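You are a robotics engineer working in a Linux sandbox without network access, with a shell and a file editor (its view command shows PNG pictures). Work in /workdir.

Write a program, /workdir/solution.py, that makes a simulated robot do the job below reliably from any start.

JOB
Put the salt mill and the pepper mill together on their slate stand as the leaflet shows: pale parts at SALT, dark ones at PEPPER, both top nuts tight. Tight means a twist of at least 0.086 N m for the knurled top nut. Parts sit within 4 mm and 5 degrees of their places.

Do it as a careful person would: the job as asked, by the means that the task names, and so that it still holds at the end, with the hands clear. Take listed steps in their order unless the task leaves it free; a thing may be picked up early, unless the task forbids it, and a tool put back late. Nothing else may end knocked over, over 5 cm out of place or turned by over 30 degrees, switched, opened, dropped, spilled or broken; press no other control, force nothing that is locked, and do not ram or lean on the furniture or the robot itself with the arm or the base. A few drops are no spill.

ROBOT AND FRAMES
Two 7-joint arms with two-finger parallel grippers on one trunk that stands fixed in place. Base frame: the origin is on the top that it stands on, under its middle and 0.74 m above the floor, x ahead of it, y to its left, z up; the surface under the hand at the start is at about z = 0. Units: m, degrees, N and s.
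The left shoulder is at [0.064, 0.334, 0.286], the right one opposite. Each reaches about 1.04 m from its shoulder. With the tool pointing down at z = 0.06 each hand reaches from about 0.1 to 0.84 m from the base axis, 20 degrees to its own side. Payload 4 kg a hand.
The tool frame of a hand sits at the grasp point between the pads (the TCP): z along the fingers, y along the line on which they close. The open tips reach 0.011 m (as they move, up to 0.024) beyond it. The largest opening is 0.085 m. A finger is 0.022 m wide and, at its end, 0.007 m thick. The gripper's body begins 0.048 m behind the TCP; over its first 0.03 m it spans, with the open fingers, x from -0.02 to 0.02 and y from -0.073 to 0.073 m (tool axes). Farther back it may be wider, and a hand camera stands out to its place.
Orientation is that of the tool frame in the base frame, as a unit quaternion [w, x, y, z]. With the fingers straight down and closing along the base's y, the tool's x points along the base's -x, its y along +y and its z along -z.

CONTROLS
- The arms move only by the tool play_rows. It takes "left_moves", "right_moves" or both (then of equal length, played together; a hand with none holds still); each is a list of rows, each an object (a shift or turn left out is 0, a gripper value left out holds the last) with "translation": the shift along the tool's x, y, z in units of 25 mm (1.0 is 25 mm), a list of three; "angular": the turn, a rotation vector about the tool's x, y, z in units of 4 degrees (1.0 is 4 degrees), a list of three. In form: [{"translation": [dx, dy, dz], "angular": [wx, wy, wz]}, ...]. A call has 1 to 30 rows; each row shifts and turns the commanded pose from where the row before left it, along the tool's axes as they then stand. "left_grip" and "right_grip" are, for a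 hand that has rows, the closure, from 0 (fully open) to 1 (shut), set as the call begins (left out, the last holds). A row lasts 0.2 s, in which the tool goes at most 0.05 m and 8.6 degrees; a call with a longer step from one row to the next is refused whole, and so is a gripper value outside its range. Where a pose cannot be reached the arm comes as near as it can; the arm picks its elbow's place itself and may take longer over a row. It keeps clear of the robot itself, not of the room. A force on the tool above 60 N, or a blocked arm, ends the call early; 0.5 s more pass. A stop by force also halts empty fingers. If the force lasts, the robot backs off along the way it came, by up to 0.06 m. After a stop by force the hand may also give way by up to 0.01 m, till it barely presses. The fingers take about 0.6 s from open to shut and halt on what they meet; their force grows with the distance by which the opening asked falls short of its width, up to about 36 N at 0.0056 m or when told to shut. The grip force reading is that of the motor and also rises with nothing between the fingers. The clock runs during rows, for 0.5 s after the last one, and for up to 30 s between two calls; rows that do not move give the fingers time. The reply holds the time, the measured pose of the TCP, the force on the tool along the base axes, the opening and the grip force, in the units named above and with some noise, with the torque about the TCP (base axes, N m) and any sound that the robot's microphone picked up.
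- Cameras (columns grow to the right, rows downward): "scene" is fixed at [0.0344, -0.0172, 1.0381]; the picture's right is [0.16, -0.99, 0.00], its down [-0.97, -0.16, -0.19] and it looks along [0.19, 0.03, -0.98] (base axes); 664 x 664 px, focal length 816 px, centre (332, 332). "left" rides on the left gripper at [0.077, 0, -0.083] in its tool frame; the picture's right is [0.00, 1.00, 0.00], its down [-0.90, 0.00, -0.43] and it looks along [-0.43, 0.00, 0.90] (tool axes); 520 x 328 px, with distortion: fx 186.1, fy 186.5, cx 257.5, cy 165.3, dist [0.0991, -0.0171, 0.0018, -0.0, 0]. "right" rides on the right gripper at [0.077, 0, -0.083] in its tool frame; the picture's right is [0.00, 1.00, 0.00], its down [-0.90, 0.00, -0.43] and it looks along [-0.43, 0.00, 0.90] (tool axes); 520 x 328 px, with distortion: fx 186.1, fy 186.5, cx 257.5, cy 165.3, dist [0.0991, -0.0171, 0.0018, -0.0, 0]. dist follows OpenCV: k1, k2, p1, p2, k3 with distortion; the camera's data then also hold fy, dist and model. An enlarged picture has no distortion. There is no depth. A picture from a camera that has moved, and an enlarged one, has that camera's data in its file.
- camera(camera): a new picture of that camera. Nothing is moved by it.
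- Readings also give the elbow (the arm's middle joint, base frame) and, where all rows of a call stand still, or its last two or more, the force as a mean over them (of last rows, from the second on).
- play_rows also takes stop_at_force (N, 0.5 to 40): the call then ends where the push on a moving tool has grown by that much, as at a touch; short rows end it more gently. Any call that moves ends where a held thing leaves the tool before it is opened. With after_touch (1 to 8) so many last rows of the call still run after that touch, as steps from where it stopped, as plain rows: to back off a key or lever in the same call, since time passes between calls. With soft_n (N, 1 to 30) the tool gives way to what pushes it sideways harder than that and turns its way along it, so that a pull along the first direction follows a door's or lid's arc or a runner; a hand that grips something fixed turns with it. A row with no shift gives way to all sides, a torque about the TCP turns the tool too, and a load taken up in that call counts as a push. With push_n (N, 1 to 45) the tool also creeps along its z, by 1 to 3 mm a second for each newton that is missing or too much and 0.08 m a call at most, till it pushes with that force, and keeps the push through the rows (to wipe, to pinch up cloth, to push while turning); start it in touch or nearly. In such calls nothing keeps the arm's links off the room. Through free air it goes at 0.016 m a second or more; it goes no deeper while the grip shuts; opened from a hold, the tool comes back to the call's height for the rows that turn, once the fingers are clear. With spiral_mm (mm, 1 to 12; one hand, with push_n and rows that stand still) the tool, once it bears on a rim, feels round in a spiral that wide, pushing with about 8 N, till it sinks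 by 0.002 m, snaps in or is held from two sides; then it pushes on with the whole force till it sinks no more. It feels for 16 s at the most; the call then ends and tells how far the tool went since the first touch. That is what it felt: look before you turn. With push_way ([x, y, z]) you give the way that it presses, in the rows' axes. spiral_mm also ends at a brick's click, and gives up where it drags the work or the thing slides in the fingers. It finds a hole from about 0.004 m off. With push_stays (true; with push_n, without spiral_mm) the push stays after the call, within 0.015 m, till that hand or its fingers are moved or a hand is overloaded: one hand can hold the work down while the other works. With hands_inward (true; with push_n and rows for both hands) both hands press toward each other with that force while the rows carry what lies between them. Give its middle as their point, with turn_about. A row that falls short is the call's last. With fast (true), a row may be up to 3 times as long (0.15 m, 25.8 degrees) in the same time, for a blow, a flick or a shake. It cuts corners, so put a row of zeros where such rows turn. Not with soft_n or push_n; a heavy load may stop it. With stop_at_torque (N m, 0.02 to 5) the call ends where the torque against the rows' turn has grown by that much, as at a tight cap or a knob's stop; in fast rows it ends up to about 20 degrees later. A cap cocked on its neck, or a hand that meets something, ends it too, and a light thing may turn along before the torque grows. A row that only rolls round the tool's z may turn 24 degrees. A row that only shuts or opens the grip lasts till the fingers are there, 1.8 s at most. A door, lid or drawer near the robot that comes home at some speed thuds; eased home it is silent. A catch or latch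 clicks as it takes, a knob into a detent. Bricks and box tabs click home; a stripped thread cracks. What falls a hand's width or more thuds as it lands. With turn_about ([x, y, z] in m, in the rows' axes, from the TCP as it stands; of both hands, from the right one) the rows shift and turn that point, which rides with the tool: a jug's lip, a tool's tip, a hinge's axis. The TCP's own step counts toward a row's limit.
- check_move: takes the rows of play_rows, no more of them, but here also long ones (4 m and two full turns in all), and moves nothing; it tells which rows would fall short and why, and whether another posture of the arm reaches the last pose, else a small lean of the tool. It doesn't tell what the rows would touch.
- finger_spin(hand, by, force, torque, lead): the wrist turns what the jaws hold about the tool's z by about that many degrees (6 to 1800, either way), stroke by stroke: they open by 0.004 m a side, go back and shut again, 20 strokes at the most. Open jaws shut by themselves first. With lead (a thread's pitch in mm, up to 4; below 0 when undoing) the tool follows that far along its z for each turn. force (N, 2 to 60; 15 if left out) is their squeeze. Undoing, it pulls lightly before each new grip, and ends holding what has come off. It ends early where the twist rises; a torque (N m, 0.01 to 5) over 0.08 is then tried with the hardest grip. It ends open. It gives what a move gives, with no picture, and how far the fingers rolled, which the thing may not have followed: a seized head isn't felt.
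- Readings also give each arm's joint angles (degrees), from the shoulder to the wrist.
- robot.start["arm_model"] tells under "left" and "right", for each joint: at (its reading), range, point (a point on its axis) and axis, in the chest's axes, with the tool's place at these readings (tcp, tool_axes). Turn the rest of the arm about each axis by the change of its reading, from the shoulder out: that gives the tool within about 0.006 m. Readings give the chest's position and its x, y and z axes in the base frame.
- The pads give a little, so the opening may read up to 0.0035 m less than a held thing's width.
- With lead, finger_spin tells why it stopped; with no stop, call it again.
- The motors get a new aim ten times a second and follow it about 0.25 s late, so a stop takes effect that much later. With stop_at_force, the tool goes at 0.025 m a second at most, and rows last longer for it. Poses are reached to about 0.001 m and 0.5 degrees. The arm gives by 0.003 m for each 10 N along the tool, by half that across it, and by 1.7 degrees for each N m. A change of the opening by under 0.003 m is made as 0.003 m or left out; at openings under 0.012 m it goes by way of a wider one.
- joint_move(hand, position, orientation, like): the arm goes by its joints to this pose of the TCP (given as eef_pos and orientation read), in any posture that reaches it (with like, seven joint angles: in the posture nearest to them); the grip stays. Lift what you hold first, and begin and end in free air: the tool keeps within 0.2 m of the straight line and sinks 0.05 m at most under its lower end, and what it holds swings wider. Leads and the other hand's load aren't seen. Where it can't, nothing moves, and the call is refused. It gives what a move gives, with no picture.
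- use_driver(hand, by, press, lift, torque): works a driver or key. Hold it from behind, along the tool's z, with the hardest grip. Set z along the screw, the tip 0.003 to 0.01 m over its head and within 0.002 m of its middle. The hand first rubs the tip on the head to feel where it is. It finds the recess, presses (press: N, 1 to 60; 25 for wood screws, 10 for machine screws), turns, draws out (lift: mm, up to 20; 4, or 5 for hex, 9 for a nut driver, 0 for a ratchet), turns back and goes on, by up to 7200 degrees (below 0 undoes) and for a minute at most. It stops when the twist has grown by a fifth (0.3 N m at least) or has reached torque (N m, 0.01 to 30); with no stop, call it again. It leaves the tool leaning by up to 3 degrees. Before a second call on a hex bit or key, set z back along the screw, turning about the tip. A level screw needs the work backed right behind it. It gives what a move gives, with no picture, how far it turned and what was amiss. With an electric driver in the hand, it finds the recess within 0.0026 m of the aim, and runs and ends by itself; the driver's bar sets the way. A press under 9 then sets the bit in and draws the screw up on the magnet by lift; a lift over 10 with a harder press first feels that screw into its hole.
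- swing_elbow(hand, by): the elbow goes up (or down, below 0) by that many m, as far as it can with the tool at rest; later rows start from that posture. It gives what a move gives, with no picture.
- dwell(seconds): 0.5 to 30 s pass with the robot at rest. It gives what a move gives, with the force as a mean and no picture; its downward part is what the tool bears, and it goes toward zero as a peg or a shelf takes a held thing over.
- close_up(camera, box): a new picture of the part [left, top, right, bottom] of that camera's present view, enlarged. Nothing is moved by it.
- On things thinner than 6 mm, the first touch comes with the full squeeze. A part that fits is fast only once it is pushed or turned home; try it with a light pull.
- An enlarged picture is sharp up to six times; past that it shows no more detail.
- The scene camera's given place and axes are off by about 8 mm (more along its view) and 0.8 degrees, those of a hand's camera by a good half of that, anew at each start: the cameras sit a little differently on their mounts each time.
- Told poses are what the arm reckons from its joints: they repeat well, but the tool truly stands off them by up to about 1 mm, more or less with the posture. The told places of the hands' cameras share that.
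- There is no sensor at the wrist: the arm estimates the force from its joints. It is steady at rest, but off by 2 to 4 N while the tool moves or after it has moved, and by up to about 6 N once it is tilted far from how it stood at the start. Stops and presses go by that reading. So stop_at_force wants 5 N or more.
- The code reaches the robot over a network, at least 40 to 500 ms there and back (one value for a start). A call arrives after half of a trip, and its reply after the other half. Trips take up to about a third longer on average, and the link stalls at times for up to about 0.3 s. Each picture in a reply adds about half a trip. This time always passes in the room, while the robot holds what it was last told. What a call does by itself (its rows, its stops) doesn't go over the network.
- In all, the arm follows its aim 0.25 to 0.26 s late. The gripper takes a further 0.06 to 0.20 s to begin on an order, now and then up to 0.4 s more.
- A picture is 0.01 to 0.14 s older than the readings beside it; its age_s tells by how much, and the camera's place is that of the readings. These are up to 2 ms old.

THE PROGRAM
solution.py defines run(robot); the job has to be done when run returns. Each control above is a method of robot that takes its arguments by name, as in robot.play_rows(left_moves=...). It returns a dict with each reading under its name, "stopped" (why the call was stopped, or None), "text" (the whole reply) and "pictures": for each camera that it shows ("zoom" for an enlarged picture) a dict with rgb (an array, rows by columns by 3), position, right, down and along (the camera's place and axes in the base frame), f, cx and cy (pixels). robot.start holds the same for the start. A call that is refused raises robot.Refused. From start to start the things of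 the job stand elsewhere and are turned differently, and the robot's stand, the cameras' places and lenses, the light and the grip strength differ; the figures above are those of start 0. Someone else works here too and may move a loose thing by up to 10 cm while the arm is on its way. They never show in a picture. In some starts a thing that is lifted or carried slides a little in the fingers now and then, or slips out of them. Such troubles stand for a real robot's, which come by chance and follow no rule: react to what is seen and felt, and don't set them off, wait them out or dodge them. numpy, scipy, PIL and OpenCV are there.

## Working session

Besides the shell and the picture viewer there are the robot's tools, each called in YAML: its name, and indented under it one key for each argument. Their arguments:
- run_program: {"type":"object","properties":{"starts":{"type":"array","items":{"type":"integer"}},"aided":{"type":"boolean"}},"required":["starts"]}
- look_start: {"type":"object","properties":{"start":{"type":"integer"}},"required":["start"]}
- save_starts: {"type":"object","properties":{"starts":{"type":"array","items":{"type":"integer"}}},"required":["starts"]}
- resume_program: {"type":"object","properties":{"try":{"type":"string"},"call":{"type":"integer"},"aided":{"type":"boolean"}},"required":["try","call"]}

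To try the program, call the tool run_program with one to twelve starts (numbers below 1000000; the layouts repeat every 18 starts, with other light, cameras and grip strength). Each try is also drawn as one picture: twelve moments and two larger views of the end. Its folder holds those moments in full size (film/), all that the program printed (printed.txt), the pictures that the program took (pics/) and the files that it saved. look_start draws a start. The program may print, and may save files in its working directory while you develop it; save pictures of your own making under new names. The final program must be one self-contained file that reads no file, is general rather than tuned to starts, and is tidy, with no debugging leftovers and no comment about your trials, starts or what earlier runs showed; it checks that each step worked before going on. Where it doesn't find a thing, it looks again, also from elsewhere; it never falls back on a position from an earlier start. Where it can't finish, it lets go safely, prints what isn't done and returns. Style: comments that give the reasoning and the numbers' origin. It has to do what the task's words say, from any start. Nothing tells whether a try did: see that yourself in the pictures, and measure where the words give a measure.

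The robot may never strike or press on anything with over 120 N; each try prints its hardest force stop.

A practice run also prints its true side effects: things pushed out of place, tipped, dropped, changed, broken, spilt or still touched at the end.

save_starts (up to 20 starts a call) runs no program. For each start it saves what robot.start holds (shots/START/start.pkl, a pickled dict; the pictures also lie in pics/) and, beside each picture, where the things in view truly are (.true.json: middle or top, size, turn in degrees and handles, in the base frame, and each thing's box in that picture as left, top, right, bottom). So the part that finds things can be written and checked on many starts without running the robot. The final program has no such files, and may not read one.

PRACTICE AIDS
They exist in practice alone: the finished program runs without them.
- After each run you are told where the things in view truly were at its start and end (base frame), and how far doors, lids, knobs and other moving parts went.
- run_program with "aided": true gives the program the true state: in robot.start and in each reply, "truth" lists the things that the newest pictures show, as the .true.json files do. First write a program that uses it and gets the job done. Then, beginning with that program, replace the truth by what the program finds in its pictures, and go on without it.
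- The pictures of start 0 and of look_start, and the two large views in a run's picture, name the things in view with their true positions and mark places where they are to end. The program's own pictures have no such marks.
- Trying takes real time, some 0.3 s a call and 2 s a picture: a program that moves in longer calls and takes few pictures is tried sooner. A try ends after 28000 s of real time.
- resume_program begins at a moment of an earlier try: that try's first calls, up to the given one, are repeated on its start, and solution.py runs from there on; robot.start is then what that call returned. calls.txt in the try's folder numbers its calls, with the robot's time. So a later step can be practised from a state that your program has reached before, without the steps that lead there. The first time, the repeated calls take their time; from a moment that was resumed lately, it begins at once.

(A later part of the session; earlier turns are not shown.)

```bash
cd /workdir/dev; ls; wc -l src/*.py; cat build.py; ls /workdir
```

```text
__pycache__
aid.py
b1.py
b2.py
b3.py
base.py
bench.pkl
bench_s.pkl
build.py
c1.py
c2.py
cal.pkl
d0.py
d1.py
d2.py
d3.py
d4.py
d5.py
d6.py
d7.py
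e1.py
e2.py
e3.py
e4.py
e5.py
e6.py
e7.py
ed.py
f1.py
f2.py
f3.py
fake.py
g1.py
g2.py
k.py
m.py
mont.py
o1.py
o2.py
ov.py
p1.py
pm.py
pr.sh
q.py
r.cfg
r.py
sh.py
sol.py
src
t1.py
t2.py
t3.py
t4.py
t5.py
t6.py
t7.py
t8.py
t9.py
w.py
   146 src/10_geom.py
    96 src/20_arm.py
   173 src/30_space.py
    86 src/40_body.py
   158 src/50_shapes.py
   296 src/60_vision.py
   115 src/65_scan.py
   211 src/70_mover.py
   314 src/80_survey.py
   324 src/85_grasp.py
   269 src/90_job.py
  2188 total
"build.py: final file; build.py - : only sol.py; build.py a.py b.py: dev build with note() calls"
import sys,glob,ast
src=''.join(open(f).read() for f in sorted(glob.glob('/workdir/dev/src/*.py')))
NOTE='''
def note(*a):
    if a[0] is None: return
    print(*[np.round(np.asarray(x,float),2).tolist() if isinstance(x,(np.ndarray,np.floating,float)) else x for x in a],file=LOG[0],flush=True)
LOG=[None]
'''
open('/workdir/dev/sol.py','w').write(src+NOTE)
if len(sys.argv)<2:
    L=src.split('\n')
    for n in ast.walk(ast.parse(src)):
        if isinstance(n,ast.Expr) and isinstance(n.value,ast.Call) and getattr(n.value.func,'id','')=='note':
            for i in range(n.lineno-1,n.end_lineno): L[i]=None
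    src='\n'.join(l for l in L if l is not None); compile(src,'s','exec')
else: src+=NOTE+'\n'+''.join(open('/workdir/dev/'+f).read()+'\n' for f in sys.argv[1:] if f!='-')
if sys.argv[1:2]!=['-']: open('/workdir/solution.py','w').write(src.rstrip()+'\n')
dev
pics
runs
shots
solution.py
start0
v
```

```bash
cd /workdir/dev; cat src/90_job.py
```

```text
# ---------------------------------------------------------------- the job

PITCH = 1.0                 # mm a turn
TORQUE = 0.2                # well over the 0.086 N m asked for, since the twist is only read to about 0.1 N m


class Assembler(Handler):
    """Puts the parts on the stand, one after the other."""

    def square_foot(self, grasp):
        """Learns how the spindle's square foot is turned in the hand; the other hand looks at it from the side."""
        viewer, part, scores = OTHER[grasp.hand], grasp.part, []
        # In front of the trunk and above the other spindle, neither arm has to reach across the other.
        shown = Pose([0.31, 0.06 * np.sign(self.arms[grasp.hand].shoulder[1]), TIP + 0.02])
        self.bring(grasp, holding([shown.spun(spin) for spin in SPINS], grasp.hold))
        yaws, leans, distances = combinations(np.arange(0, 360, 10.0), [70, 60, 50], [0.17, 0.21])
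        costs = 4 * (70 - leans) + 800 * distances
        with contextlib.suppress(NoWay):
            # A clear view scores 0.5 to 0.75, so it takes two that agree to reach 1.
            while len(scores) < 4 and np.sum(scores, 0).max() < 1:
                yaw = yaws[self.face(viewer, part.pose.at(0.008), distances, yaws, leans, costs).index]
                costs = costs + 8 * np.maximum(0, 25 - np.abs(wrap(yaws - yaw, 90)))
                view = self.look(viewer, part.pose.at(0.015), 0.025)
                pose = fit([view], SPINDLE, part.pose, anywhere(0.006))[0]
                scores.append(foot_scores(view, pose))
                note("  foot", yaw, (pose.origin - part.pose.origin) * 1e3, scores[-1].argmax(), scores[-1].max())
        self.park(viewer)
        if not scores:
            raise Trouble("the spindle's foot could not be seen")
        grasp.hold = grasp.hold.spun(np.argmax(np.sum(scores, 0)))

    def check_hold(self, grasp):
        """Looks how the part lies in the fingers now, since it may have slid on the way."""
        shape, tool = grasp.part.shape, self.pose(grasp.hand)
        pose, across = tool.carrying(grasp.hold), tool.frame[:, 1]
        views = self.shots(grasp.hand, shape, pose)
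        pivot, ahead = pose.local(tool.origin)[2], np.cross(across, pose.axis)
        # One view can hardly tell a slide along the axis from one toward the camera, so it takes clear signs of one.
        firm = fit(views, shape, pose, shifts(0.003 * ahead, 0.001 * across) + twists(3 * across, ahead), pivot)
        slid = fit(views, shape, pose, shifts(0.008 * ahead, 0.001 * across, 0.01 * pose.axis)
                   + twists(15 * across, 2 * ahead), pivot, 8000)
        seen, match, _ = slid if slid[1] > firm[1] + 0.06 else firm
        note("  held", *[x for p, m, _ in (firm, slid) for x in (tool.frame.T @ (p.origin - pose.origin) * 1e3,
             np.degrees(turn_between(pose.frame, p.frame)) @ tool.frame[:, :2], m)])
        if match < MATCH - 0.05:
            raise Trouble(f"the {shape.name} lies askew in the fingers")
        grasp.hold, grasp.part.pose = tool.seeing(seen), seen

    def sight(self, grasp, mill):
        """Where the part must enter and where it is to sit, seen from the same place as the part itself."""
        hand, shape = grasp.hand, grasp.part.shape
        seat = self.seat(hand, shape, mill)
        if shape is SPINDLE:
            views = [self.look(hand, seat.origin, 0.045).behind(grasp.part.solids())]
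            stand, match, _ = fit(views, STAND, self.stands[hand], on_table(0.003))
            note("  socket", (stand.origin - self.stands[hand].origin) * 1e3, match)
            if match < MATCH - 0.1:
                raise Trouble("the socket is not where it was")
            seat = seat.moved(stand.origin - self.stands[hand].origin)
        if shape in (SPINDLE, RING, BARREL):
            return seat.origin, seat
        # The spindle has some play in its socket, which leaves its tip up to 2 mm off the middle.
        spindle = self.seat(hand, SPINDLE, mill)
        stack = {part.shape: part for part in self.parts() if part.mill == mill}
        # The hand draws back 2 cm, so that the part does not hide the tip from the camera.
        camera = self.aim[hand].carrying(self.mounts[hand]).origin
        back = self.aim[hand].moved(0.02 * unit((seat.origin - camera) * [1, 1, 0]))
        if self.spaces(grasp)[0].hand_room(*stacked([back]))[0] > 0.008:
            self.insist(self.line(hand, back, 0.01, rest=1))
            grasp.part.pose = self.pose(hand).carrying(grasp.hold)
        views = self.screened([self.look(hand, spindle.at(SPINDLE.height - 0.008), 0.016)], stack[SPINDLE])
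        seen, match, _ = fit(views, SPINDLE, spindle, tipped(spindle, 1.2))
        lean = (seen.at(SPINDLE.height) - spindle.at(SPINDLE.height)) * (match > MATCH)
        barrel = self.stand.pose.local(stack[BARREL].pose.at(BARREL.height)) - self.sockets[mill]
        note("  tip", lean * 1e3, match, barrel * 1e3)
        # The plate is centred by the barrel's bore, head and nut by the shaft.
        entry = seat.origin + lean
        return entry, Pose(seat.place(barrel * [1, 1, 0]) if shape is PLATE else entry, seat.frame)

    def lower(self, grasp, entry, seat, reach):
        """Lowers the part until it bears; returns whether it is on its seat, or so near that it will drop onto it.

        Where it meets a rim, it is offered again `reach` to six sides, first along the line of sight.
        """
        hand, shape = grasp.hand, grasp.part.shape
        sides = azimuth(self.pose(hand).frame[:, 1]) + np.array([90, 270, 150, 330, 210, 30])

        def tools(heights, offset=0.0):
            # Once it is on the shaft, the part goes over from the tip's place to the middle of its seat.
            shares = np.interp(seat.origin[2] + np.array(heights), [TIP - 0.04, TIP - 0.012], [0, 1])
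            return holding([seat.moved(share * (entry - seat.origin) * [1, 1, 0] + offset + height * UP)
                            for share, height in zip(shares, heights)], grasp.hold)

        height = (SOCKET_RIM if shape is SPINDLE else TIP) + 0.006 - seat.origin[2]
        for tool in tools([ABOVE[shape] - seat.origin[2], height]):
            self.insist(self.line(hand, tool, 0.01))
        for offset in (np.zeros(3), *reach * heading(sides)):
            # The arm stops 0.25 s late, so it creeps where the part enters and where it lands.
            heights = [height]
            while heights[-1] > -0.002:
                heights.append(heights[-1] - (0.003 if 0.012 < heights[-1] < height - 0.018 else 0.0013))
            way = tools(heights, offset)
            self.glide(hand, way[:1], rest=1)
            stop = self.glide(hand, way[1:], stop_at_force=7)
            self.check_grip(grasp)
            left = self.pose(hand).carrying(grasp.hold).origin[2] - seat.origin[2]
            note("  down", offset[:2] * 1e3, left * 1e3, self.force(hand), bool(stop))
            if left < 0.002:
                return True
            height = left + 0.003
            self.glide(hand, tools([height], offset))
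        # Still a little high at every offset: it has slid in the fingers, or these are what bears.
        return left < 0.0045 and shape is not NUT and not self.glide(hand, tools([left]), rest=1)

    def put_on(self, grasp, mill):
        shape = grasp.part.shape
        for reach in (0.0012, 0.0022, 0.003):       # the holes forgive a millimetre or more
            spins = SPINS
            if shape is SPINDLE:
                self.square_foot(grasp)
                spins = SPINS[::6]
            spin = spins[self.bring(grasp, *self.over_seat(grasp, mill, spins))]
            self.check_hold(grasp)
            entry, seat = self.sight(grasp, mill)
            if self.lower(grasp, entry, seat.spun(spin).raised(THREAD * (shape is NUT)), reach):
                return
            self.rise(grasp.hand)
        raise Trouble(f"the {shape.name} does not go onto its seat")

    def tighten(self, grasp):
        """Runs the nut down its thread. Returns whether the twist rose, and at once rose again on a further turn."""
        hand, tool = grasp.hand, self.pose(grasp.hand)
        nut = tool.carrying(grasp.hold)
        centre = nut.at(nut.local(tool.origin)[2])
        # The fingertips stay 2.5 mm above the head.
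        lowest = self.stands[hand].origin[2] + NUT.seat + 0.0025 + fingertip(grasp.width)
        grasp.opening, felt = grasp.width + 0.016, False
        with contextlib.suppress(Trouble):
            for _ in range(7):
                stop = self.call(hand, "finger_spin", hand=hand, by=900, force=15, torque=TORQUE, lead=PITCH)
                tool = self.pose(hand)
                note("  spin", stop, self.now.get("fingers rolled"), (tool.origin - centre) * 1e3, (tool.origin[2] - lowest) * 1e3)
                if stop and "twist" not in stop:
                    break
                if stop and felt and abs(self.now["fingers rolled"]) < 120:
                    return True
                felt = bool(stop)
                # The tool wanders by a millimetre or two in the strokes, so it is set over the nut again.
                self.line(hand, Pose([*centre[:2], max(tool.origin[2], lowest)], tool_frame(azimuth(tool.frame[:, 0]))))
        return False

    def install(self, grasp, mill):
        """Takes the part to its seat. Returns False for a nut that has not come tight."""
        part = grasp.part
        if self.threaded(part):
            self.close_on(grasp)
        else:
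            self.pick(grasp)
            self.put_on(grasp, mill)
        tight = part.shape is not NUT or self.tighten(grasp)
        self.release(grasp)
        if part.shape is NUT:
            part.pose = self.seat(None, NUT, mill)
        return tight

    def accept(self, part, mill):
        """Counts the part as seated in the mill if it is seen to be; returns whether it is."""
        off = part.pose.origin - self.seat(part.seen_by, part.shape, mill).origin
        note("  home?", off * 1e3, angle_between(part.pose.axis, UP))
        # Somewhat inside the 4 mm and 5 degrees asked for, as they are only measured to about 1 mm and 1 degree.
        if length(off) < 0.0033 and angle_between(part.pose.axis, UP) < 4.2:
            part.mill, part.pose = mill, self.seat(None, part.shape, mill).moved(off * [1, 1, 0])
        return part.mill is not None

    def choose(self, shape, mill, attempt):
        """The loose part that is to go into this mill."""
        parts = self.loose(shape)
        if shape in SHADED:
            # Pale parts are at least 1.6 times as bright as the table, dark ones darker than it.
            parts.sort(key=lambda part: part.shade, reverse=mill == "salt")
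            if len(self.parts(shape)) < 2:
                parts = [part for part in parts if (part.shade > 0.15) == (mill == "salt")]
            parts = parts[:1]
        if not parts:
            raise Trouble(f"no {shape.name} was found")
        # One that is already on this mill's shaft comes first, then a fallen one, which the growing mills could hem in,
        # then the one on this mill's side.
        side = self.stand.pose.frame @ self.sockets[mill]
        parts.sort(key=lambda part: (self.shaft_of(part) != mill, part.pose.axis[2] > 0.8, -part.middle() @ side))
        return parts[0 if self.shaft_of(parts[0]) == mill else attempt // 2 % len(parts)]

    def fit_part(self, shape, mill):
        """Goes on until a part of that shape is seen to sit in the mill, looking round again after any trouble."""
        tight, troubles, blocked, used = shape is not NUT, 0, [], []
        for _ in range(30):
            grasp = None
            try:
                part = self.choose(shape, mill, troubles)
                if self.threaded(part):     # it is upright, though its round outline may suggest otherwise
                    part.pose = Pose(part.middle() - NUT.height / 2 * UP)
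                if tight and self.shaft_of(part) == mill and self.accept(part, mill):
                    note("DONE", shape.name, mill, self.now["clock"])
                    return
                grasp = self.plan(part, mill, blocked, used)
                if grasp is None:
                    self.draw_out(part)
                elif grasp.rest is None:
                    tight = self.install(grasp, mill)
                else:
                    self.pick(grasp)
                    self.set_down(grasp)
                    used.append(grasp)
                blocked = []
                if not self.inspect(shape, part.pose):
                    raise Trouble(f"the {shape.name} is not where it was put")
            except Trouble as why:
                print(f"{mill} mill, {shape.name}: {why}; looking again")
                note("TROUBLE", self.now["clock"], why)
                troubles += 1
                if not isinstance(why, NoWay):
                    blocked, used = [], []
                elif grasp:
                    blocked.append(grasp)
                if troubles == 12:
                    break
                self.look_round()
        raise Trouble(f"the {shape.name} could not be fitted")

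    def look_round(self):
        for tries_left in (2, 1, 0):
            try:
                self.let_go()
                return self.survey()
            except Trouble:
                note("survey failed", __import__("sys").exc_info()[1])
                if not tries_left:
                    raise

    def assemble(self):
        for hand in HANDS:
            self.line(hand, self.aim[hand].raised(max(0, 0.37 - self.aim[hand].origin[2])), 0.03)
        self.fence()
        self.look_round()
        for shape in PARTS:
            for mill in MILLS:
                self.fit_part(shape, mill)

    def undone(self):
        return [f"{shape.name} of the {mill} mill" for shape in PARTS for mill in MILLS
                if all(part.mill != mill for part in self.parts(shape))]

    def finish(self):
        for step in (self.let_go, lambda: self.park("left"), lambda: self.park("right")):
            with contextlib.suppress(Trouble):
                step()


def run(robot):
    job = Assembler(robot)
    try:
        job.assemble()
    except Trouble as why:
        print(f"Stopped: {why}.")
    job.finish()
    undone = job.undone()
    if undone:
        print("Not done: " + ", ".join(undone) + ".")
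    else:
        print("Both mills are put together, with their top nuts tight.")
```

```bash
cd /workdir/dev; cat src/85_grasp.py
```

```text
# ---------------------------------------------------------------- taking parts up and putting them down

HOVER = 0.06                # the hand stops this far above a grasp, where its camera sees the part between the fingers
STROKE = 0.05               # how far the fingertips go when they draw a part out of a tight place
SPINS = np.arange(0, 360, 15.0)
# How high a part's underside is held before it goes down: over the shaft's tip, and for those with a narrow hole
# high enough for the camera to see that tip past them.
ABOVE = {SPINDLE: 0.08, RING: TIP + 0.026, BARREL: TIP + 0.026, PLATE: TIP + 0.05, HEAD: TIP + 0.07, NUT: TIP + 0.035}
# Tilts at which a part may be put down on the way to being upright. From those under 80 it settles upright by itself.
RESTS = {SPINDLE: (0, 96), RING: (0, 90), BARREL: (0, 90, 180), PLATE: (0, 70, 90, 180), HEAD: (0, 45, 70, 100, 180),
         NUT: (0, 90, 180)}
# Ways to grasp, from the surest to those for tight places: whether something may hide the part from the hand's camera,
# how much wider than the part the fingers open, how far the pads are set off sideways, and how far they may reach past
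# the middle of what they hold.
DEEP, SHALLOW = 0.022, 0.006
MANNERS = [(blind, 0.024, 0, DEEP) for blind in (False, True)] + [
    (True, play, aside, depth) for play, depth in ((0.012, DEEP), (0.008, SHALLOW)) for aside in (0, 0.007, -0.007)]


def hold_for(shape, grip, slant, limits, offset, depth):
    """The part's pose in the tool frame, with the tool at `slant` to its axis; None if the pads cannot hold it so.

    Of the pads, 22 by 37 mm, as much as possible lies on the band `grip`. `limits` are pairs of a direction in the
    part's frame and how far that way from the part's origin the pads may reach.
    """
    frame, middle, band = tool_frame(0, slant), grip[:2].mean(), np.linspace(grip[0], grip[1], 11)[:, None]
    asides = [offset] if offset else np.arange(-9, 9.1, 0.5) / 1000
    aside, deep = combinations(asides, np.arange(-0.002, depth + 1e-4, 0.0005))
    across, along = aside + (band - middle) * frame[2, 0], deep - (band - middle) * frame[2, 2]
    margin = np.minimum(np.minimum(along, 0.037 - along), 0.011 - np.abs(across))
    quality = np.clip(margin / 0.005, 0, 1).mean(0) - 2 * np.abs(deep - 0.016) - 2 * np.abs(aside)
    fine = margin.max(0) > 0.003
    for way, room in limits:
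        x, _, z = way @ frame
        fine &= middle * way[2] + 0.011 * abs(x) - aside * x + deep * z <= room + 1e-6
    if not fine.any():
        return None
    best = np.argmax(quality + 9 * fine)
    return Pose(middle * UP - frame @ [aside[best], 0, fingertip(shape.width(grip)) - deep[best]], frame).inverse()


def holding(poses, hold):
    """The tool's poses that put the part at these."""
    return [pose.carrying(hold.inverse()) for pose in poses]


class Grasp:
    """How a part is to be taken, and where to: `rest` is None for its seat, else its tilt on the table."""

    def __init__(self, hand, part, grip, slant, hold, spins, rest, manner):
        self.hand, self.part, self.slant, self.hold, self.spins, self.rest = hand, part, slant, hold, spins, rest
        self.manner, self.width = manner, part.shape.width(grip)
        self.opening = min(self.width + manner[1], FULL_OPENING)
        self.hidden = None          # for each spin: whether the part is hidden from the hand's camera

    def tools(self):
        return holding([self.part.pose.spun(spin) for spin in self.spins], self.hold)


class Handler(Surveyor):
    """Picks parts up, and puts them down where and how the next grasp needs them."""

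    def __init__(self, robot):
        super().__init__(robot)
        self.grasp = None           # set while a hand is down at a part or holds it
        self.way_out = 0.0          # the height to which that hand must rise before it may move aside

    def nearer_first(self, point):
        return sorted(HANDS, key=lambda hand: length(self.arms[hand].shoulder - point))

    def lift_for(self, part):
        return max(0.04, ABOVE[part.shape] - part.pose.origin[2]) if self.shaft_of(part) else 0.04

    def hover_for(self, part):
        return max(HOVER, self.lift_for(part))

    def threaded(self, part):
        """Whether it is a nut that has taken its thread; lifting it would pull the whole mill up."""
        on_shaft = part.shape is NUT and self.shaft_of(part) is not None
        return on_shaft and part.pose.origin[2] < NUT.seat + THREAD - 0.0015

    def grasps(self, hand, part, rest, manner):
        """The grasps that keep the pads off the table here and off what lies under the part at its next place."""
        shape, pose, tilt = part.shape, part.pose, angle_between(part.pose.axis, UP)
        blind, _, offset, depth = manner
        slants = [0] if shape is NUT and rest is None else range(-150, 151, 5 if tilt > 20 or shape is RING else 10)
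        # A part that has to be turned over is taken near its middle, where its weight twists it least.
        grips = sorted(shape.grips, key=lambda grip: (tilt > 45) * abs(grip[0] + grip[1] - shape.height))
        for slant in sorted(slants, key=lambda slant: (abs(slant) - tilt) ** 2 + (abs(slant) - (rest or 0)) ** 2):
            frames = np.array([pose.spun(spin).frame for spin in SPINS]) @ tool_frame(0, slant)
            fine = (np.abs(frames[:, 2, 1]) < 0.08) & (frames[:, 2, 2] < min(-0.35, frames[:, 2, 2].min() + 0.1))
            if not fine.any() or abs(abs(slant) - (rest or 0)) > (90 if rest is None else 65):
                continue
            for grip in grips:
                floor = pose.origin[2] - shape.lowest(pose) - 0.0025
                limits = [(-pose.spun(spin).frame[2], floor) for spin in SPINS[fine]]
                if rest is None:
                    limits.append((-UP, -grip[2]))
                else:                       # on the table it may be let go 4 mm early
                    resting = shape.resting(rest).spun(180 * (slant > 0))
                    limits.append((-resting.frame[2], resting.origin[2] + 0.002))
                hold = hold_for(shape, grip, slant, limits, offset, depth)
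                if hold:
                    grasp = Grasp(hand, part, grip, slant, hold, SPINS[fine], rest, manner)
                    tcps, tools = stacked(grasp.tools())
                    above = tcps + self.hover_for(part) * UP
                    hidden = self.hidden(hand, above, tools, part.middle(), 0.025, 0.003, part)
                    grasp.spins, grasp.hidden = grasp.spins[blind | ~hidden], hidden[blind | ~hidden]
                    if len(grasp.spins):
                        yield grasp

    def spaces(self, grasp, later=False):
        """The room for the hand with the part in it, and for the hand by itself."""
        return (self.space(grasp.hand, grasp.opening, grasp.part, grasp.hold, later),
                self.space(grasp.hand, grasp.opening, grasp.part, None, later))

    def over_seat(self, grasp, mill, spins=SPINS):
        """The tool's poses above the part's seat, and how far it has to go down from them."""
        shape = grasp.part.shape
        drop = ABOVE[shape] - shape.seat
        return holding([self.seat(grasp.hand, shape, mill).raised(drop).spun(spin) for spin in spins], grasp.hold), drop

    def over_table(self, grasp):
        """The same for free places on the table, near where the part is."""
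        part, line = grasp.part, self.stand.pose.origin[1]
        spots = grid((0.15, line - 0.24), (0.45, line + 0.25), 0.02)
        room = np.minimum(gap(TRUNK + self.bounds + self.thing_solids(part), spots[:, None] + 0.01 * UP, 0.0), 0.1)
        costs, poses = length(spots - part.middle()) - 8 * room, []
        for _ in range(3):
            spot = spots[np.argmin(costs)]
            costs = costs + 0.5 * (length(spots - spot) < 0.07)
            spot = spot + self.stands[grasp.hand].origin[2] * UP
            yaws = SPINS[::2]
            if abs(abs(grasp.slant) - grasp.rest) < 25 and 45 < grasp.rest < 135:
                # Left lying, it is easiest to stand up next if its top points to the shoulder.
                yaws = azimuth(self.arms[grasp.hand].shoulder - spot) + np.arange(-60, 61, 30)
            poses += [part.shape.resting(grasp.rest, yaw).spun(180 * (grasp.slant > 0)).moved(spot) for yaw in yaws]
        tools = holding(poses, grasp.hold)
        pads = min(tools[0].place([x, 0, fingertip(grasp.width)])[2] for x in (-0.011, 0.011))
        return [tool.raised(HOVER + max(0, 0.002 - pads)) for tool in tools], HOVER

    def plan(self, part, mill, blocked, used):
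        """A grasp that takes the part to its seat; failing that, one that leaves it less tilted or in more room.

        Grasps like those that were `blocked`, or were `used` only to move it, are offered last. Returns None if the
        fingers cannot get round the part.
        """
        def staleness(way):
            return (sum(way[1:] == (grasp.rest, grasp.hand) for grasp in blocked + used)
                    + sum(way[0] == grasp.manner for grasp in blocked))

        tilt, drop, stays = angle_between(part.pose.axis, UP), self.hover_for(part), self.threaded(part)
        rests = [None] + [rest for rest in RESTS[part.shape] if not stays and rest < tilt + 15]
        ways = sorted(itertools.product(MANNERS, rests, self.nearer_first(part.middle())), key=staleness)
        for manner, rest, hand in ways:
            # A shallow grasp will only do to bring the part into the open.
            for grasp in () if rest is None and manner[-1] == SHALLOW else self.grasps(hand, part, rest, manner):
                tcps, frames = stacked(grasp.tools())
                if self.options(hand, self.space(hand, grasp.opening, later=True), tcps + drop * UP, frames, 0.0, drop):
                    goals, down = self.over_seat(grasp, mill) if rest is None else self.over_table(grasp)
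                    loaded, empty = self.spaces(grasp, later=True)
                    if stays or self.options(hand, loaded, *stacked(goals), 0.0, down, empty):
                        return grasp
        return None

    def draw_out(self, part):
        """Draws a low part from a tight place toward more room, with the shut fingertips on its top."""
        shape, middle, lying = part.shape, part.middle(), abs(part.pose.axis[2]) < 0.5
        radius, balls = shape.width([shape.height / 2] * 2) / 2, shape.balls(part.pose)
        aims = np.array([90, 270]) if shape is BARREL else SPINS[::2]
        aims, yaws, leans, backs = combinations(aims, SPINS[::2], [20, 35, 50, 65, -20, -35], [0.4, 0])
        # What lies on its side rolls by about its radius as the fingertips go over it, and further where they start
        # behind its top; `backs` is that lead, as a share of the radius.
        ways, rolls = heading(aims + azimuth(part.pose.axis)), lying & (aims % 180 > 0)
        moves = ways * np.where(rolls, (0.8 + backs) * radius, STROKE)[:, None]
        frames = tool_frame(yaws + azimuth(part.pose.axis), leans)
        edges = frames[:, :, 0] * 0.011 * np.sign(leans)[:, None] + frames[:, :, 2] * fingertip(0)
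        tcps = middle + (radius if lying else shape.height / 2) * UP - radius * backs[:, None] * ways - edges
        low = not (self.shaft_of(part) or shape is SPINDLE or shape is BARREL and not lying)
        for hand in self.nearer_first(middle) if low else ():
            self.park(OTHER[hand])
            space, below = self.space(hand, 0.0), self.space(hand, 0.0, part)
            rooms = np.array([gap(below.solids + self.fixed, balls[:, :3] + share * moves[:, None], balls[:, 3])
                              for share in (0, 0.33, 0.67, 1)])
            fine = rooms.min(0) > min(rooms[0, 0], 0) - 0.002
            for share in (0.33, 0.67, 1):
                fine &= below.hand_room(tcps + share * STROKE * ways, frames, close=True) > 0.004
            # The mills and the trunk are what keeps the fingers off a part, so further from the stand is better too.
            gain = rooms[-1] + length((middle + moves - self.stand.pose.origin)[:, :2]) / 4
            costs = -20000 * gain + np.abs(leans) - 40 * backs
            options = self.options(hand, space, tcps[fine] + HOVER * UP, frames[fine], costs[fine], HOVER, below)
            if options:
                self.spread(hand, 0.0)
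                index = np.flatnonzero(fine)[self.travel(options, space).index]
                self.things.remove(part)
                self.stroke(hand, Pose(tcps[index], frames[index]), ways[index])
                part.pose = part.pose.moved(moves[index])
                return
        raise NoWay(f"the {shape.name} cannot be reached")

    def stroke(self, hand, tool, way):
        """Feels for the touch that is due at the pose `tool`, and goes along `way` a millimetre deeper: about 10 N."""
        if not self.line(hand, tool.raised(0.008), 0.008, stop_at_force=8):
            self.line(hand, tool.raised(-0.008), 0.0015, stop_at_force=6)
        start = self.pose(hand).raised(-0.001)
        self.glide(hand, polyline([self.aim[hand], start, start.moved(STROKE * way)], 0.003), stop_at_force=25)
        note("  drawn", hand, way, tool.frame[:, 2], (start.origin - tool.origin) * 1e3, self.force(hand), self.now["stopped"])
        self.line(hand, self.aim[hand].raised(HOVER), 0.008)

    def shots(self, hand, shape, pose):
        """Views of a part from where the hand is. The long spindle gets a second one of its foot."""
        views = [self.look(hand, pose.at(shape.height / 2), shape.extent + 0.014)]
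        return views + ([self.look(hand, pose.at(0.02), 0.03)] if shape is SPINDLE else [])

    def check_neighbours(self, hand, part):
        """Before the hand goes down among them: the tall things round about must still be where they were."""
        tool = self.pose(hand)
        gripper = Solid(tool.place([0, 0, -0.04]), (0.014, 0.08, 0.06), tool.frame)
        views = [self.look(hand, part.middle(), 0.3).behind([gripper])]
        for other in self.loose():
            if other is not part and other.shape.height > 0.03 and length(other.middle() - part.middle()) < 0.2:
                if not self.still_there(views, other, 0.25):       # far off in one wide view, little shows
                    raise Trouble(f"a {other.shape.name} nearby has been moved")

    def locate(self, hand, part):
        """Where exactly the part under the hand lies now."""
        shape, pose = part.shape, part.pose
        views = self.screened(self.shots(hand, shape, pose), part)
        # One view tells no heights; a part that stands on the table has the table's.
        if pose.axis[2] > 0.999 and abs(pose.origin[2]) < 0.004:
            pose = pose.raised(self.stands[hand].origin[2] - pose.origin[2])
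        freedoms = on_table(0.008) + ([] if abs(pose.axis[2]) > 0.95 else twists(8 * UP))
        pose, match, _ = fit(views, shape, pose, freedoms, shape.height / 2)
        note("pick", shape.name, hand, (pose.origin - part.pose.origin) * 1e3, match, _)
        if match < MATCH - 0.05:
            raise Trouble(f"the {shape.name} is no longer where it was")
        return pose

    def close_on(self, grasp):
        """Goes over the part, looks at it again, goes down and shuts the fingers."""
        hand, part, shape, drop = grasp.hand, grasp.part, grasp.part.shape, self.hover_for(grasp.part)
        note("grasp", shape.name, hand, grasp.slant, grasp.rest, grasp.hidden.any(), grasp.hold.local(np.zeros(3))[2] * 1e3)
        self.park(OTHER[hand])
        self.spread(hand, grasp.opening)
        space, (tcps, frames) = self.space(hand, grasp.opening), stacked(grasp.tools())
        options = self.options(hand, space, tcps + drop * UP, frames, 100.0 * grasp.hidden, drop)
        index = self.travel(options, space).index
        if not grasp.hidden[index]:
            part.pose = self.locate(hand, part)
        self.check_neighbours(hand, part)
        tool = grasp.tools()[index]
        self.line(hand, tool.raised(drop))
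        self.grasp, self.way_out = grasp, tool.origin[2] + drop
        self.line(hand, tool, 0.008, stop_at_force=12, rest=1)
        if length(self.pose(hand).origin - tool.origin) > 0.003:
            raise NoWay(f"the fingers met something on the way down to the {shape.name}")
        self.grip(hand, 0)
        # The fingers bring the part to their middle.
        grasp.hold = self.pose(hand).seeing(part.pose.spun(grasp.spins[index]))
        grasp.hold.origin[1] -= grasp.hold.at(grasp.hold.local(np.zeros(3))[2])[1]
        note("  grip", self.opening(hand) * 1e3, grasp.width * 1e3, (self.pose(hand).origin - tool.origin) * 1e3)
        self.check_grip(grasp)

    def check_grip(self, grasp):
        # The pads give by up to 3.5 mm.
        if not max(grasp.width - 0.005, 0.003) < self.opening(grasp.hand) < grasp.width + 0.004:
            raise Trouble(f"the {grasp.part.shape.name} is not in the fingers")

    def pick(self, grasp):
        self.close_on(grasp)
        lift = self.lift_for(grasp.part)
        self.way_out = self.aim[grasp.hand].origin[2] + lift
        self.insist(self.line(grasp.hand, self.aim[grasp.hand].raised(lift), 0.008))
        self.check_grip(grasp)

    def bring(self, grasp, goals, drop=0.0):
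        """Carries the part to one of the tool's poses; returns the number of that one."""
        self.way_out, (loaded, empty) = 0.0, self.spaces(grasp)
        index = self.carry(grasp.hand, loaded, goals, drop, empty)
        grasp.part.pose = self.pose(grasp.hand).carrying(grasp.hold)
        self.way_out = self.aim[grasp.hand].origin[2]
        self.check_grip(grasp)
        return index

    def set_down(self, grasp):
        goals, drop = self.over_table(grasp)
        goal = goals[self.bring(grasp, goals, drop)]
        self.line(grasp.hand, goal.raised(0.012 - drop), 0.008, stop_at_force=8) \
            or self.line(grasp.hand, goal.raised(-drop), 0.002, stop_at_force=6, rest=1)
        self.release(grasp)

    def release(self, grasp):
        """Opens the fingers and rises. The part is then no longer among the things until it has been seen again."""
        grasp.part.pose = self.pose(grasp.hand).carrying(grasp.hold)
        self.grip(grasp.hand, grasp.opening)
        self.rise(grasp.hand)
        self.things.remove(grasp.part)
        self.grasp = None

    def rise(self, hand):
        aim = self.aim[hand]
        if self.way_out > aim.origin[2] + 0.002:
            return self.line(hand, aim.raised(self.way_out - aim.origin[2]), 0.012)
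        return None

    def let_go(self):
        """After trouble: whatever the hand still holds goes gently onto the table, and the hand goes up."""
        grasp = self.grasp
        if grasp is None:
            return
        hand = grasp.hand
        if grasp.width / 2 < self.opening(hand) < grasp.opening - 0.006:
            with contextlib.suppress(Trouble):
                self.rise(hand)
                for grasp.rest in (0, 90):
                    with contextlib.suppress(NoWay):
                        return self.set_down(grasp)
            if self.opening(hand) > grasp.width / 2:
                # No free place can be reached: straight down, until the part or the fingers touch.
                self.way_out = max(self.way_out, self.aim[hand].origin[2])
                self.line(hand, self.aim[hand].raised(-self.aim[hand].origin[2]), 0.003, stop_at_force=6)
        self.release(grasp)
```

```bash
cd /workdir/dev; cat src/80_survey.py
```

```text
# ---------------------------------------------------------------- finding the things

# Share of a contour that must have an edge under it. A thing that is there gives 0.55 to 0.95, clutter up to 0.45.
MATCH = 0.5
# Views of the stand as (yaw, lean, distance, sideways slope). From four sides and two distances, a shift of the camera
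# on its mount can be told from a turn.
HIGH_LOOKS = [(180, 0, 0.33, 0.6), (90, -10, 0.33, -0.6), (0, -30, 0.33, 0.6), (-90, 10, 0.34, -0.6)]
NEAR_LOOKS = [(-135, 20, 0.22, 0), (135, 25, 0.22, 0), (45, -25, 0.2, 0), (-45, 0, 0.2, 0)]
# Where the left hand looks to cover its half of the table; the right hand's half is the mirror image.
TILES = [(0.43, 0.3), (0.62, 0.3), (0.62, 0.52), (0.43, 0.52), (0.24, 0.52), (0.05, 0.52), (0.05, 0.3), (0.24, 0.3),
         (0.05, 0.1), (0.24, 0.1), (0.43, 0.1)]
LAID_OUT, STRAYED = 0.345, 0.65     # how far from the stand the parts lie at first, and how far they may roll
OUTWARD = np.array([[1, 0, 0], [0, 1, 0], [0, -1, 0]])


def box(low, high):
    low, high = np.array(low, float), np.array(high, float)
    return Solid((low + high) / 2, (high - low) / 2)


def spun(yaws):
    return [Pose(np.zeros(3)).spun(yaw) for yaw in yaws]


class Surveyor(Mover):
    """Finds the stand, the leaflet and the parts, and learns how the cameras sit on the hands."""

    def __init__(self, robot):
        super().__init__(robot)
        self.stand = self.block = self.leaflet = self.sides = None
        self.stands = {}            # the stand's pose as each arm reckons it; they differ by about a millimetre
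        self.sockets = {}           # for each mill, its socket in the stand's frame
        self.rounds, self.first_views = 0, []
        self.walls = np.array([0.66, 0.46, 0.51])       # how far ahead, to the left and to the right there is no wall
        self.fixed = TRUNK[:1] + column(self.arms["left"]) + column(self.arms["right"])

    def parts(self, shape=None):
        return [thing for thing in self.things if thing.shape in (PARTS if shape is None else [shape])]

    def loose(self, shape=None):
        return [part for part in self.parts(shape) if part.mill is None]

    def seat(self, hand, shape, mill):
        stand = self.stands.get(hand, self.stand.pose)
        return Pose(stand.place(self.sockets[mill] + shape.seat * UP), stand.frame)

    def shaft_of(self, part):
        """The mill on whose socket or shaft the part sits, at whatever height; else None."""
        for mill in MILLS:
            off = part.pose.origin - self.seat(None, part.shape, mill).origin
            if part.pose.axis[2] > 0.8 and length(off[:2]) < 0.014 and off[2] > -0.006:
                return mill
        return None

    def screened(self, views, but=None):
        solids = [solid for part in self.parts() if part is not but for solid in part.solids()]
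        return [view.behind(solids) for view in views]

    def fence(self, unknown=False):
        """Keeps the arms out of all space that is not known to be free."""
        (right, left), walls = self.sides or (-0.3, 0.3), self.walls
        # Beside the parts there may be low things of other jobs.
        self.bounds = [box((-1, left, -1), (2, 2, 0.04)), box((-1, -2, -1), (2, right, 0.04))]
        self.bounds += [Solid((wall + 2) * way, (2, 2, 2)) for wall, way in zip(walls, OUTWARD)]
        if unknown:
            self.bounds.append(box((-1, -2, -1), (2, 2, 0.16)))         # no loose part is taller
        if self.leaflet is None:
            self.bounds.append(box((0.45, -2, -1), (2, 2, 0.3)))
        else:
            # A slab behind its leaning face, 5 cm too wide on either side; more leaflets may stand in line with it.
            face = self.leaflet.pose.carrying(Pose(np.zeros(3), turn([0, np.radians(20), 0])))
            self.bounds += [Solid(face.place([0.05, 0, 0.142]), (0.05, 0.26, 0.142), face.frame),
                            box((face.origin[0] - 0.02, -2, -1), (2, right - 0.04, 0.3))]

    def overview(self):
        """Views from above that cover the table, from other sides at each call."""
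        views = {hand: [] for hand in HANDS}
        yaws, leans, distances = combinations(np.arange(0, 360, 30.0), [-12, 0, 15], [0.39, 0.45])
        for hand, side in zip(HANDS, (1, -1)):
            self.park(OTHER[hand])
            for x, y in TILES:
                target = np.array([x, side * y, 0.02])
                off = np.abs(wrap(yaws - azimuth(target) - 135 * self.rounds))
                costs = off / 1.5 + np.abs(leans + 5) + 600 * distances
                with contextlib.suppress(NoWay):
                    self.face(hand, target, distances, yaws, leans, costs)
                    views[hand].append(self.look(hand, target, 0.19 if self.rounds else 0.16))
        self.rounds += 1
        self.first_views = self.first_views or views["left"] + views["right"]
        return views

    def views_of(self, target, radius):
        """Close views of a place from three sides, by the hand that is at work or else by the nearer one."""
        yaws, leans, distances = combinations(np.arange(0, 360, 20.0), [-10, 8, 25], [0.2, 0.25, 0.32, 0.42])
        views, far = [], {hand: length(self.arms[hand].shoulder - target) for hand in HANDS}
        for hand in sorted(HANDS, key=lambda hand: far[hand] + 0.2 * (hand in self.parked)):
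            costs = 2.5 * (25 - leans) + 800 * distances
            with contextlib.suppress(NoWay):
                while len(views) < 3:
                    self.park(OTHER[hand])
                    yaw = yaws[self.face(hand, target, distances, yaws, leans, costs).index]
                    costs = costs + 4 * np.maximum(0, 75 - np.abs(wrap(yaws - yaw)))
                    views.append(self.look(hand, target, radius))
        return views

    def survey(self):
        """Looks the whole table over, and brings what is known of it up to date."""
        for hand in HANDS:
            self.park(hand)
        self.fence(unknown=True)
        try:
            tiles, looks = self.overview(), {hand: [] for hand in HANDS}
            views = tiles["left"] + tiles["right"]
            moved = not self.sockets or not self.still_there(views, self.stand)
            if moved:
                self.find_stand(views)
                for hand in HANDS[::-1]:
                    self.learn_camera(hand, HIGH_LOOKS, 0.02, looks[hand], tiles[hand])
                    views += looks[hand]
                self.read_labels(looks["left"] + looks["right"])
            self.find_fixtures(views)
            self.find_standing_parts(views)
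        finally:
            self.fence()
        # The hands go lower from here on, so the tall parts are sought first.
        for shape in (BARREL, SPINDLE):
            self.find_other_part(views, shape)
        for hand in HANDS if moved else ():
            self.learn_camera(hand, NEAR_LOOKS, 0.004, looks[hand], tiles[hand])
        for shape in (HEAD, RING, PLATE, NUT):
            self.find_other_part(views, shape)

    def still_there(self, views, thing, least=0.4):
        _, match, share = fit(self.screened(views, thing), thing.shape, thing.pose, on_table(0.003))
        note("still", thing.shape.name, match, share)
        return share < 0.3 or match > least

    def find_stand(self, views):
        spots, found = grid((0.1, -0.3), (0.5, 0.3), 0.005), []
        # One view at a time, since the cameras' errors, not yet known, set the views a centimetre apart.
        for view in views:
            for _, pose in scan([view], STAND, spots, 0.005, spun(range(0, 360, 4)), 1):
                pose, match, share = fit([view], STAND, pose, anywhere(0.01) + twists(4 * UP))
                found.append((match * share, Pose(pose.origin * [1, 1, 0], pose.frame)))
        if not found or best_first(found)[0][0] < 0.4:
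            raise Trouble("the stand was not found")
        if self.stand is None:
            self.stand = Thing(STAND, best_first(found)[0][1])
            self.things.append(self.stand)
        self.place_stand(best_first(found)[0][1])

    def place_stand(self, pose):
        for part in self.parts():
            if part.mill:
                part.pose = pose.carrying(self.stand.pose.seeing(part.pose))
        self.stand.pose = pose

    def learn_camera(self, hand, looks, doubt, views, others):
        """Adds the `looks` at the stand to `views`, calibrates the camera on these, and corrects the `others` too."""
        target = self.stand.pose.at(0.03)
        yaws, leans = np.meshgrid([0, 15, -15, 30, -30], [0, 12, -12, 25])
        self.park(OTHER[hand])
        for yaw, lean, distance, aside in looks:
            with contextlib.suppress(NoWay):
                self.face(hand, target, distance, yaw + yaws, lean + leans, 2 * np.abs(yaws) + 3 * np.abs(leans), aside)
                views.append(self.look(hand, target, 0.075))
        error, pose, count = calibrate(self.screened(views), self.stand.pose, self.errors[hand], doubt)
        note("camera", hand, count, len(views), error[:3] * 1e3, np.degrees(error[3:]), pose.origin * 1e3)
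        if count < 3:
            raise Trouble("too few views of the stand agree")
        self.errors[hand], self.stands[hand] = error, pose
        self.place_stand(Pose(pose.origin * [1, 1, 0], pose.frame))
        for view in views + others:
            view.camera = mounted(view.told, error)

    def read_labels(self, views):
        """SALT is printed on a pale label, PEPPER on a dark one."""
        patch = grid((-0.009, -0.026), (0.01, 0.027), 0.003)
        shades = [np.median(np.hstack([view.brightness(self.stand.pose.place(label + patch)) for view in views]))
                  for label in LABELS]
        note("labels", *shades)
        self.sockets = dict(zip(MILLS, SOCKETS[np.argsort(shades)[::-1]]))

    def find_fixtures(self, views):
        """The leaflet and the spindle block, which the hands must keep off."""
        def find(known, shape, low, high, yaws):
            if known is None or not self.still_there(views, known):
                for _, pose in scan(views, shape, grid(low, high, 0.005), 0.005, spun(yaws), 1):
                    pose, match, _ = fit(views, shape, pose, on_table(0.006) + twists(3 * UP))
                    note(shape.name, pose.origin * 1e3, azimuth(pose.frame[:, 0]), match)
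                    if match > MATCH:
                        return Thing(shape, pose)
            return known

        self.leaflet = find(self.leaflet, LEAFLET, (0.35, -0.3), (0.7, 0.3), np.arange(-24, 25, 1.5))
        self.block = find(self.block, BLOCK, (0.05, -0.35), (0.55, 0.35), range(0, 180, 5))
        self.things = [thing for thing in (self.stand, self.block) if thing] + self.parts()

    def spots(self, shape, reach, step):
        """Where a part of that shape could be, within `reach` to either side of the stand: heights of its support."""
        spots = grid((-0.08, self.stand.pose.origin[1] - reach), (0.76, self.stand.pose.origin[1] + reach), step)
        free = gap(self.fixed, spots[:, None], 0.0) > 0
        for slab in filter(None, (self.stand, self.block)):
            spots[(np.abs(slab.pose.local(spots)) < slab.shape.size)[:, :2].all(1), 2] = slab.shape.height
        if self.leaflet:
            behind, aside, _ = self.leaflet.pose.local(spots).T
            free &= (behind < 0) | (np.abs(aside) > LEAFLET.radius)
        for part in self.loose():
            free &= length((spots - part.middle())[:, :2]) > min(part.shape.radius, 0.02) + 0.004
        shafts = []
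        for mill, socket in self.sockets.items():
            foot = self.stand.pose.place(socket)
            free &= length((spots - foot)[:, :2]) > 0.02
            if sum(part.mill == mill for part in self.parts()) == PARTS.index(shape):
                highest = 0.04 if shape is SPINDLE else TIP
                shafts += [foot + height * UP for height in np.arange(shape.seat, highest, step)]
        return np.vstack([spots[free], *shafts])

    def add_part(self, views, shape, pose, room):
        """`room` is how far beyond the part there is taken to be no wall."""
        part = Thing(shape, levelled(shape, pose), shade(views, shape, pose))
        self.things.append(part)
        right, left = self.sides or self.stand.pose.origin[1] + np.array([-0.25, 0.25])
        self.sides = min(right, part.middle()[1] - 0.06), max(left, part.middle()[1] + 0.06)
        corners = np.vstack([solid.corners() for solid in part.solids()])
        self.walls = np.maximum(self.walls, (corners @ OUTWARD.T).max(0) + room)

    def find_standing_parts(self, views):
        """Forgets the parts that have gone from their places, and adds those that plainly stand on the table."""
        first = not self.parts()
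        for part in [part for part in self.loose() if not self.still_there(views, part)]:
            self.things.remove(part)
        # Large parts come first, since their rims and holes could pass for the small ones.
        for shape in (BARREL, HEAD, SPINDLE, RING, PLATE, NUT) if first else ():
            clear, spots = self.screened(views), self.spots(shape, LAID_OUT, 0.003)
            for _, pose in scan(clear, shape, spots[spots[:, 2] == 0], 0.003, spun([0]), 2):
                pose, match, _ = fit(clear, shape, pose, on_table(0.004))
                note("found", shape.name, pose.origin * 1e3, match)
                if match > MATCH:
                    self.add_part(clear, shape, pose, 0.07)         # it was laid out by a hand

    def find_other_part(self, views, shape):
        """A part that has been moved or has fallen may lie any way, so each likely place is looked at closely."""
        step, tried, looks = np.clip(shape.extent / 4, 0.004, 0.006), [], 0
        spots = self.spots(shape, STRAYED, step)
        # Clear cases come first. Far out there are many look-alikes, so that a second pass gets to other places.
        for near, least in ((True, MATCH), (False, MATCH), (False, MATCH), (True, 0.3), (False, 0.4)):
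            if len(self.parts(shape)) == 2 or looks == 5:
                return
            chosen = spots[(np.abs(spots - self.stand.pose.origin)[:, :2] < LAID_OUT).all(1) == near]
            likely = likely_poses(self.screened(views), shape, chosen, step, 3 if near else 6)
            for match, pose in self.possible(shape, likely):
                middle = pose.at(shape.height / 2)
                wanted = len(self.parts(shape)) < 2 and looks < 5 and match > least
                if wanted and all(length(middle - place) > 0.025 for place in tried):
                    note("likely", shape.name, middle * 1e3, angle_between(pose.axis, UP), match)
                    tried.append(middle)
                    spots = spots[length((spots - middle)[:, :2]) > 0.015]
                    if near or self.is_new(shape, middle, match):
                        looks += 1
                        self.inspect(shape, pose)

    def is_new(self, shape, middle, match):
        """Whether the first pictures show that place with nothing so like the part; else it is some other thing."""
        views = [view for view in self.first_views if view.shows(middle)]
        before = likely_poses(views, shape, self.spots_round(shape, middle), 0.003, 1) if views else [(1.0, None)]
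        note("  before", before and before[0][0], len(views))
        return all(old < match - 0.25 for old, _ in before)

    def spots_round(self, shape, middle):
        spots = self.spots(shape, STRAYED, 0.003)
        return spots[length((spots - middle)[:, :2]) < 0.018]

    def possible(self, shape, likely):
        """Leaves out the poses that reach into the robot, or that are only a second reading of a known part."""
        def free(pose):
            others = self.loose() if self.shaft_of(Thing(shape, pose)) else self.parts()
            solids = [solid for part in others for solid in part.solids()] + self.fixed
            # The solids are up to 4 mm larger than what they cover, and a part may lean on them.
            return (gap(solids, pose.at(shape.height / 2)[None, None], 0.006)[0] > 0
                    and gap(solids, shape.balls(pose)[None, :, :3], -0.004)[0] > 0)

        return [(match, pose) for match, pose in likely if free(pose)]

    def inspect(self, shape, pose):
        """Looks closely at where a part is thought to be; one that is there, in any pose, is added to the things."""
        middle, guess = pose.at(shape.height / 2), Thing(shape, pose)
        self.things.append(guess)
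        try:
            views = self.screened(self.views_of(middle, shape.extent + 0.02), guess)
        finally:
            self.things.remove(guess)
        likely = likely_poses(views, shape, self.spots_round(shape, middle), 0.003, 1)
        expected, match, share = fit(views, shape, pose, anywhere(0.004) + tipped(pose, 4), shape.height / 2)
        likely = best_first(self.possible(shape, likely + [(match * min(1, 2 * share) + 0.02, expected)]))
        note("inspect", shape.name, (expected.origin - pose.origin) * 1e3, match, share,
             [(round(angle_between(p.axis, UP)), round(float(m), 2)) for m, p in likely[:5]])
        # From so near a part gives 0.63 or more, and a mere look-alike must not be taken.
        found = bool(likely) and likely[0][0] > MATCH + 0.05
        if found:
            self.add_part(views, shape, likely[0][1], 0.006)        # it may have rolled up against a wall
            self.things[-1].seen_by = views[0].hand
            self.fence()
        return found


def levelled(shape, pose):
    """The same place in a frame whose y is level; a part that stands within 2 degrees of upright counts as upright."""
    axis = pose.axis if angle_between(pose.axis, UP) > 2 else UP
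    if shape is RING and axis[2] < 0:           # it is the same either way up
        axis = -axis
    return Pose(pose.at(shape.height / 2) - shape.height / 2 * axis, frame_about(axis))
```

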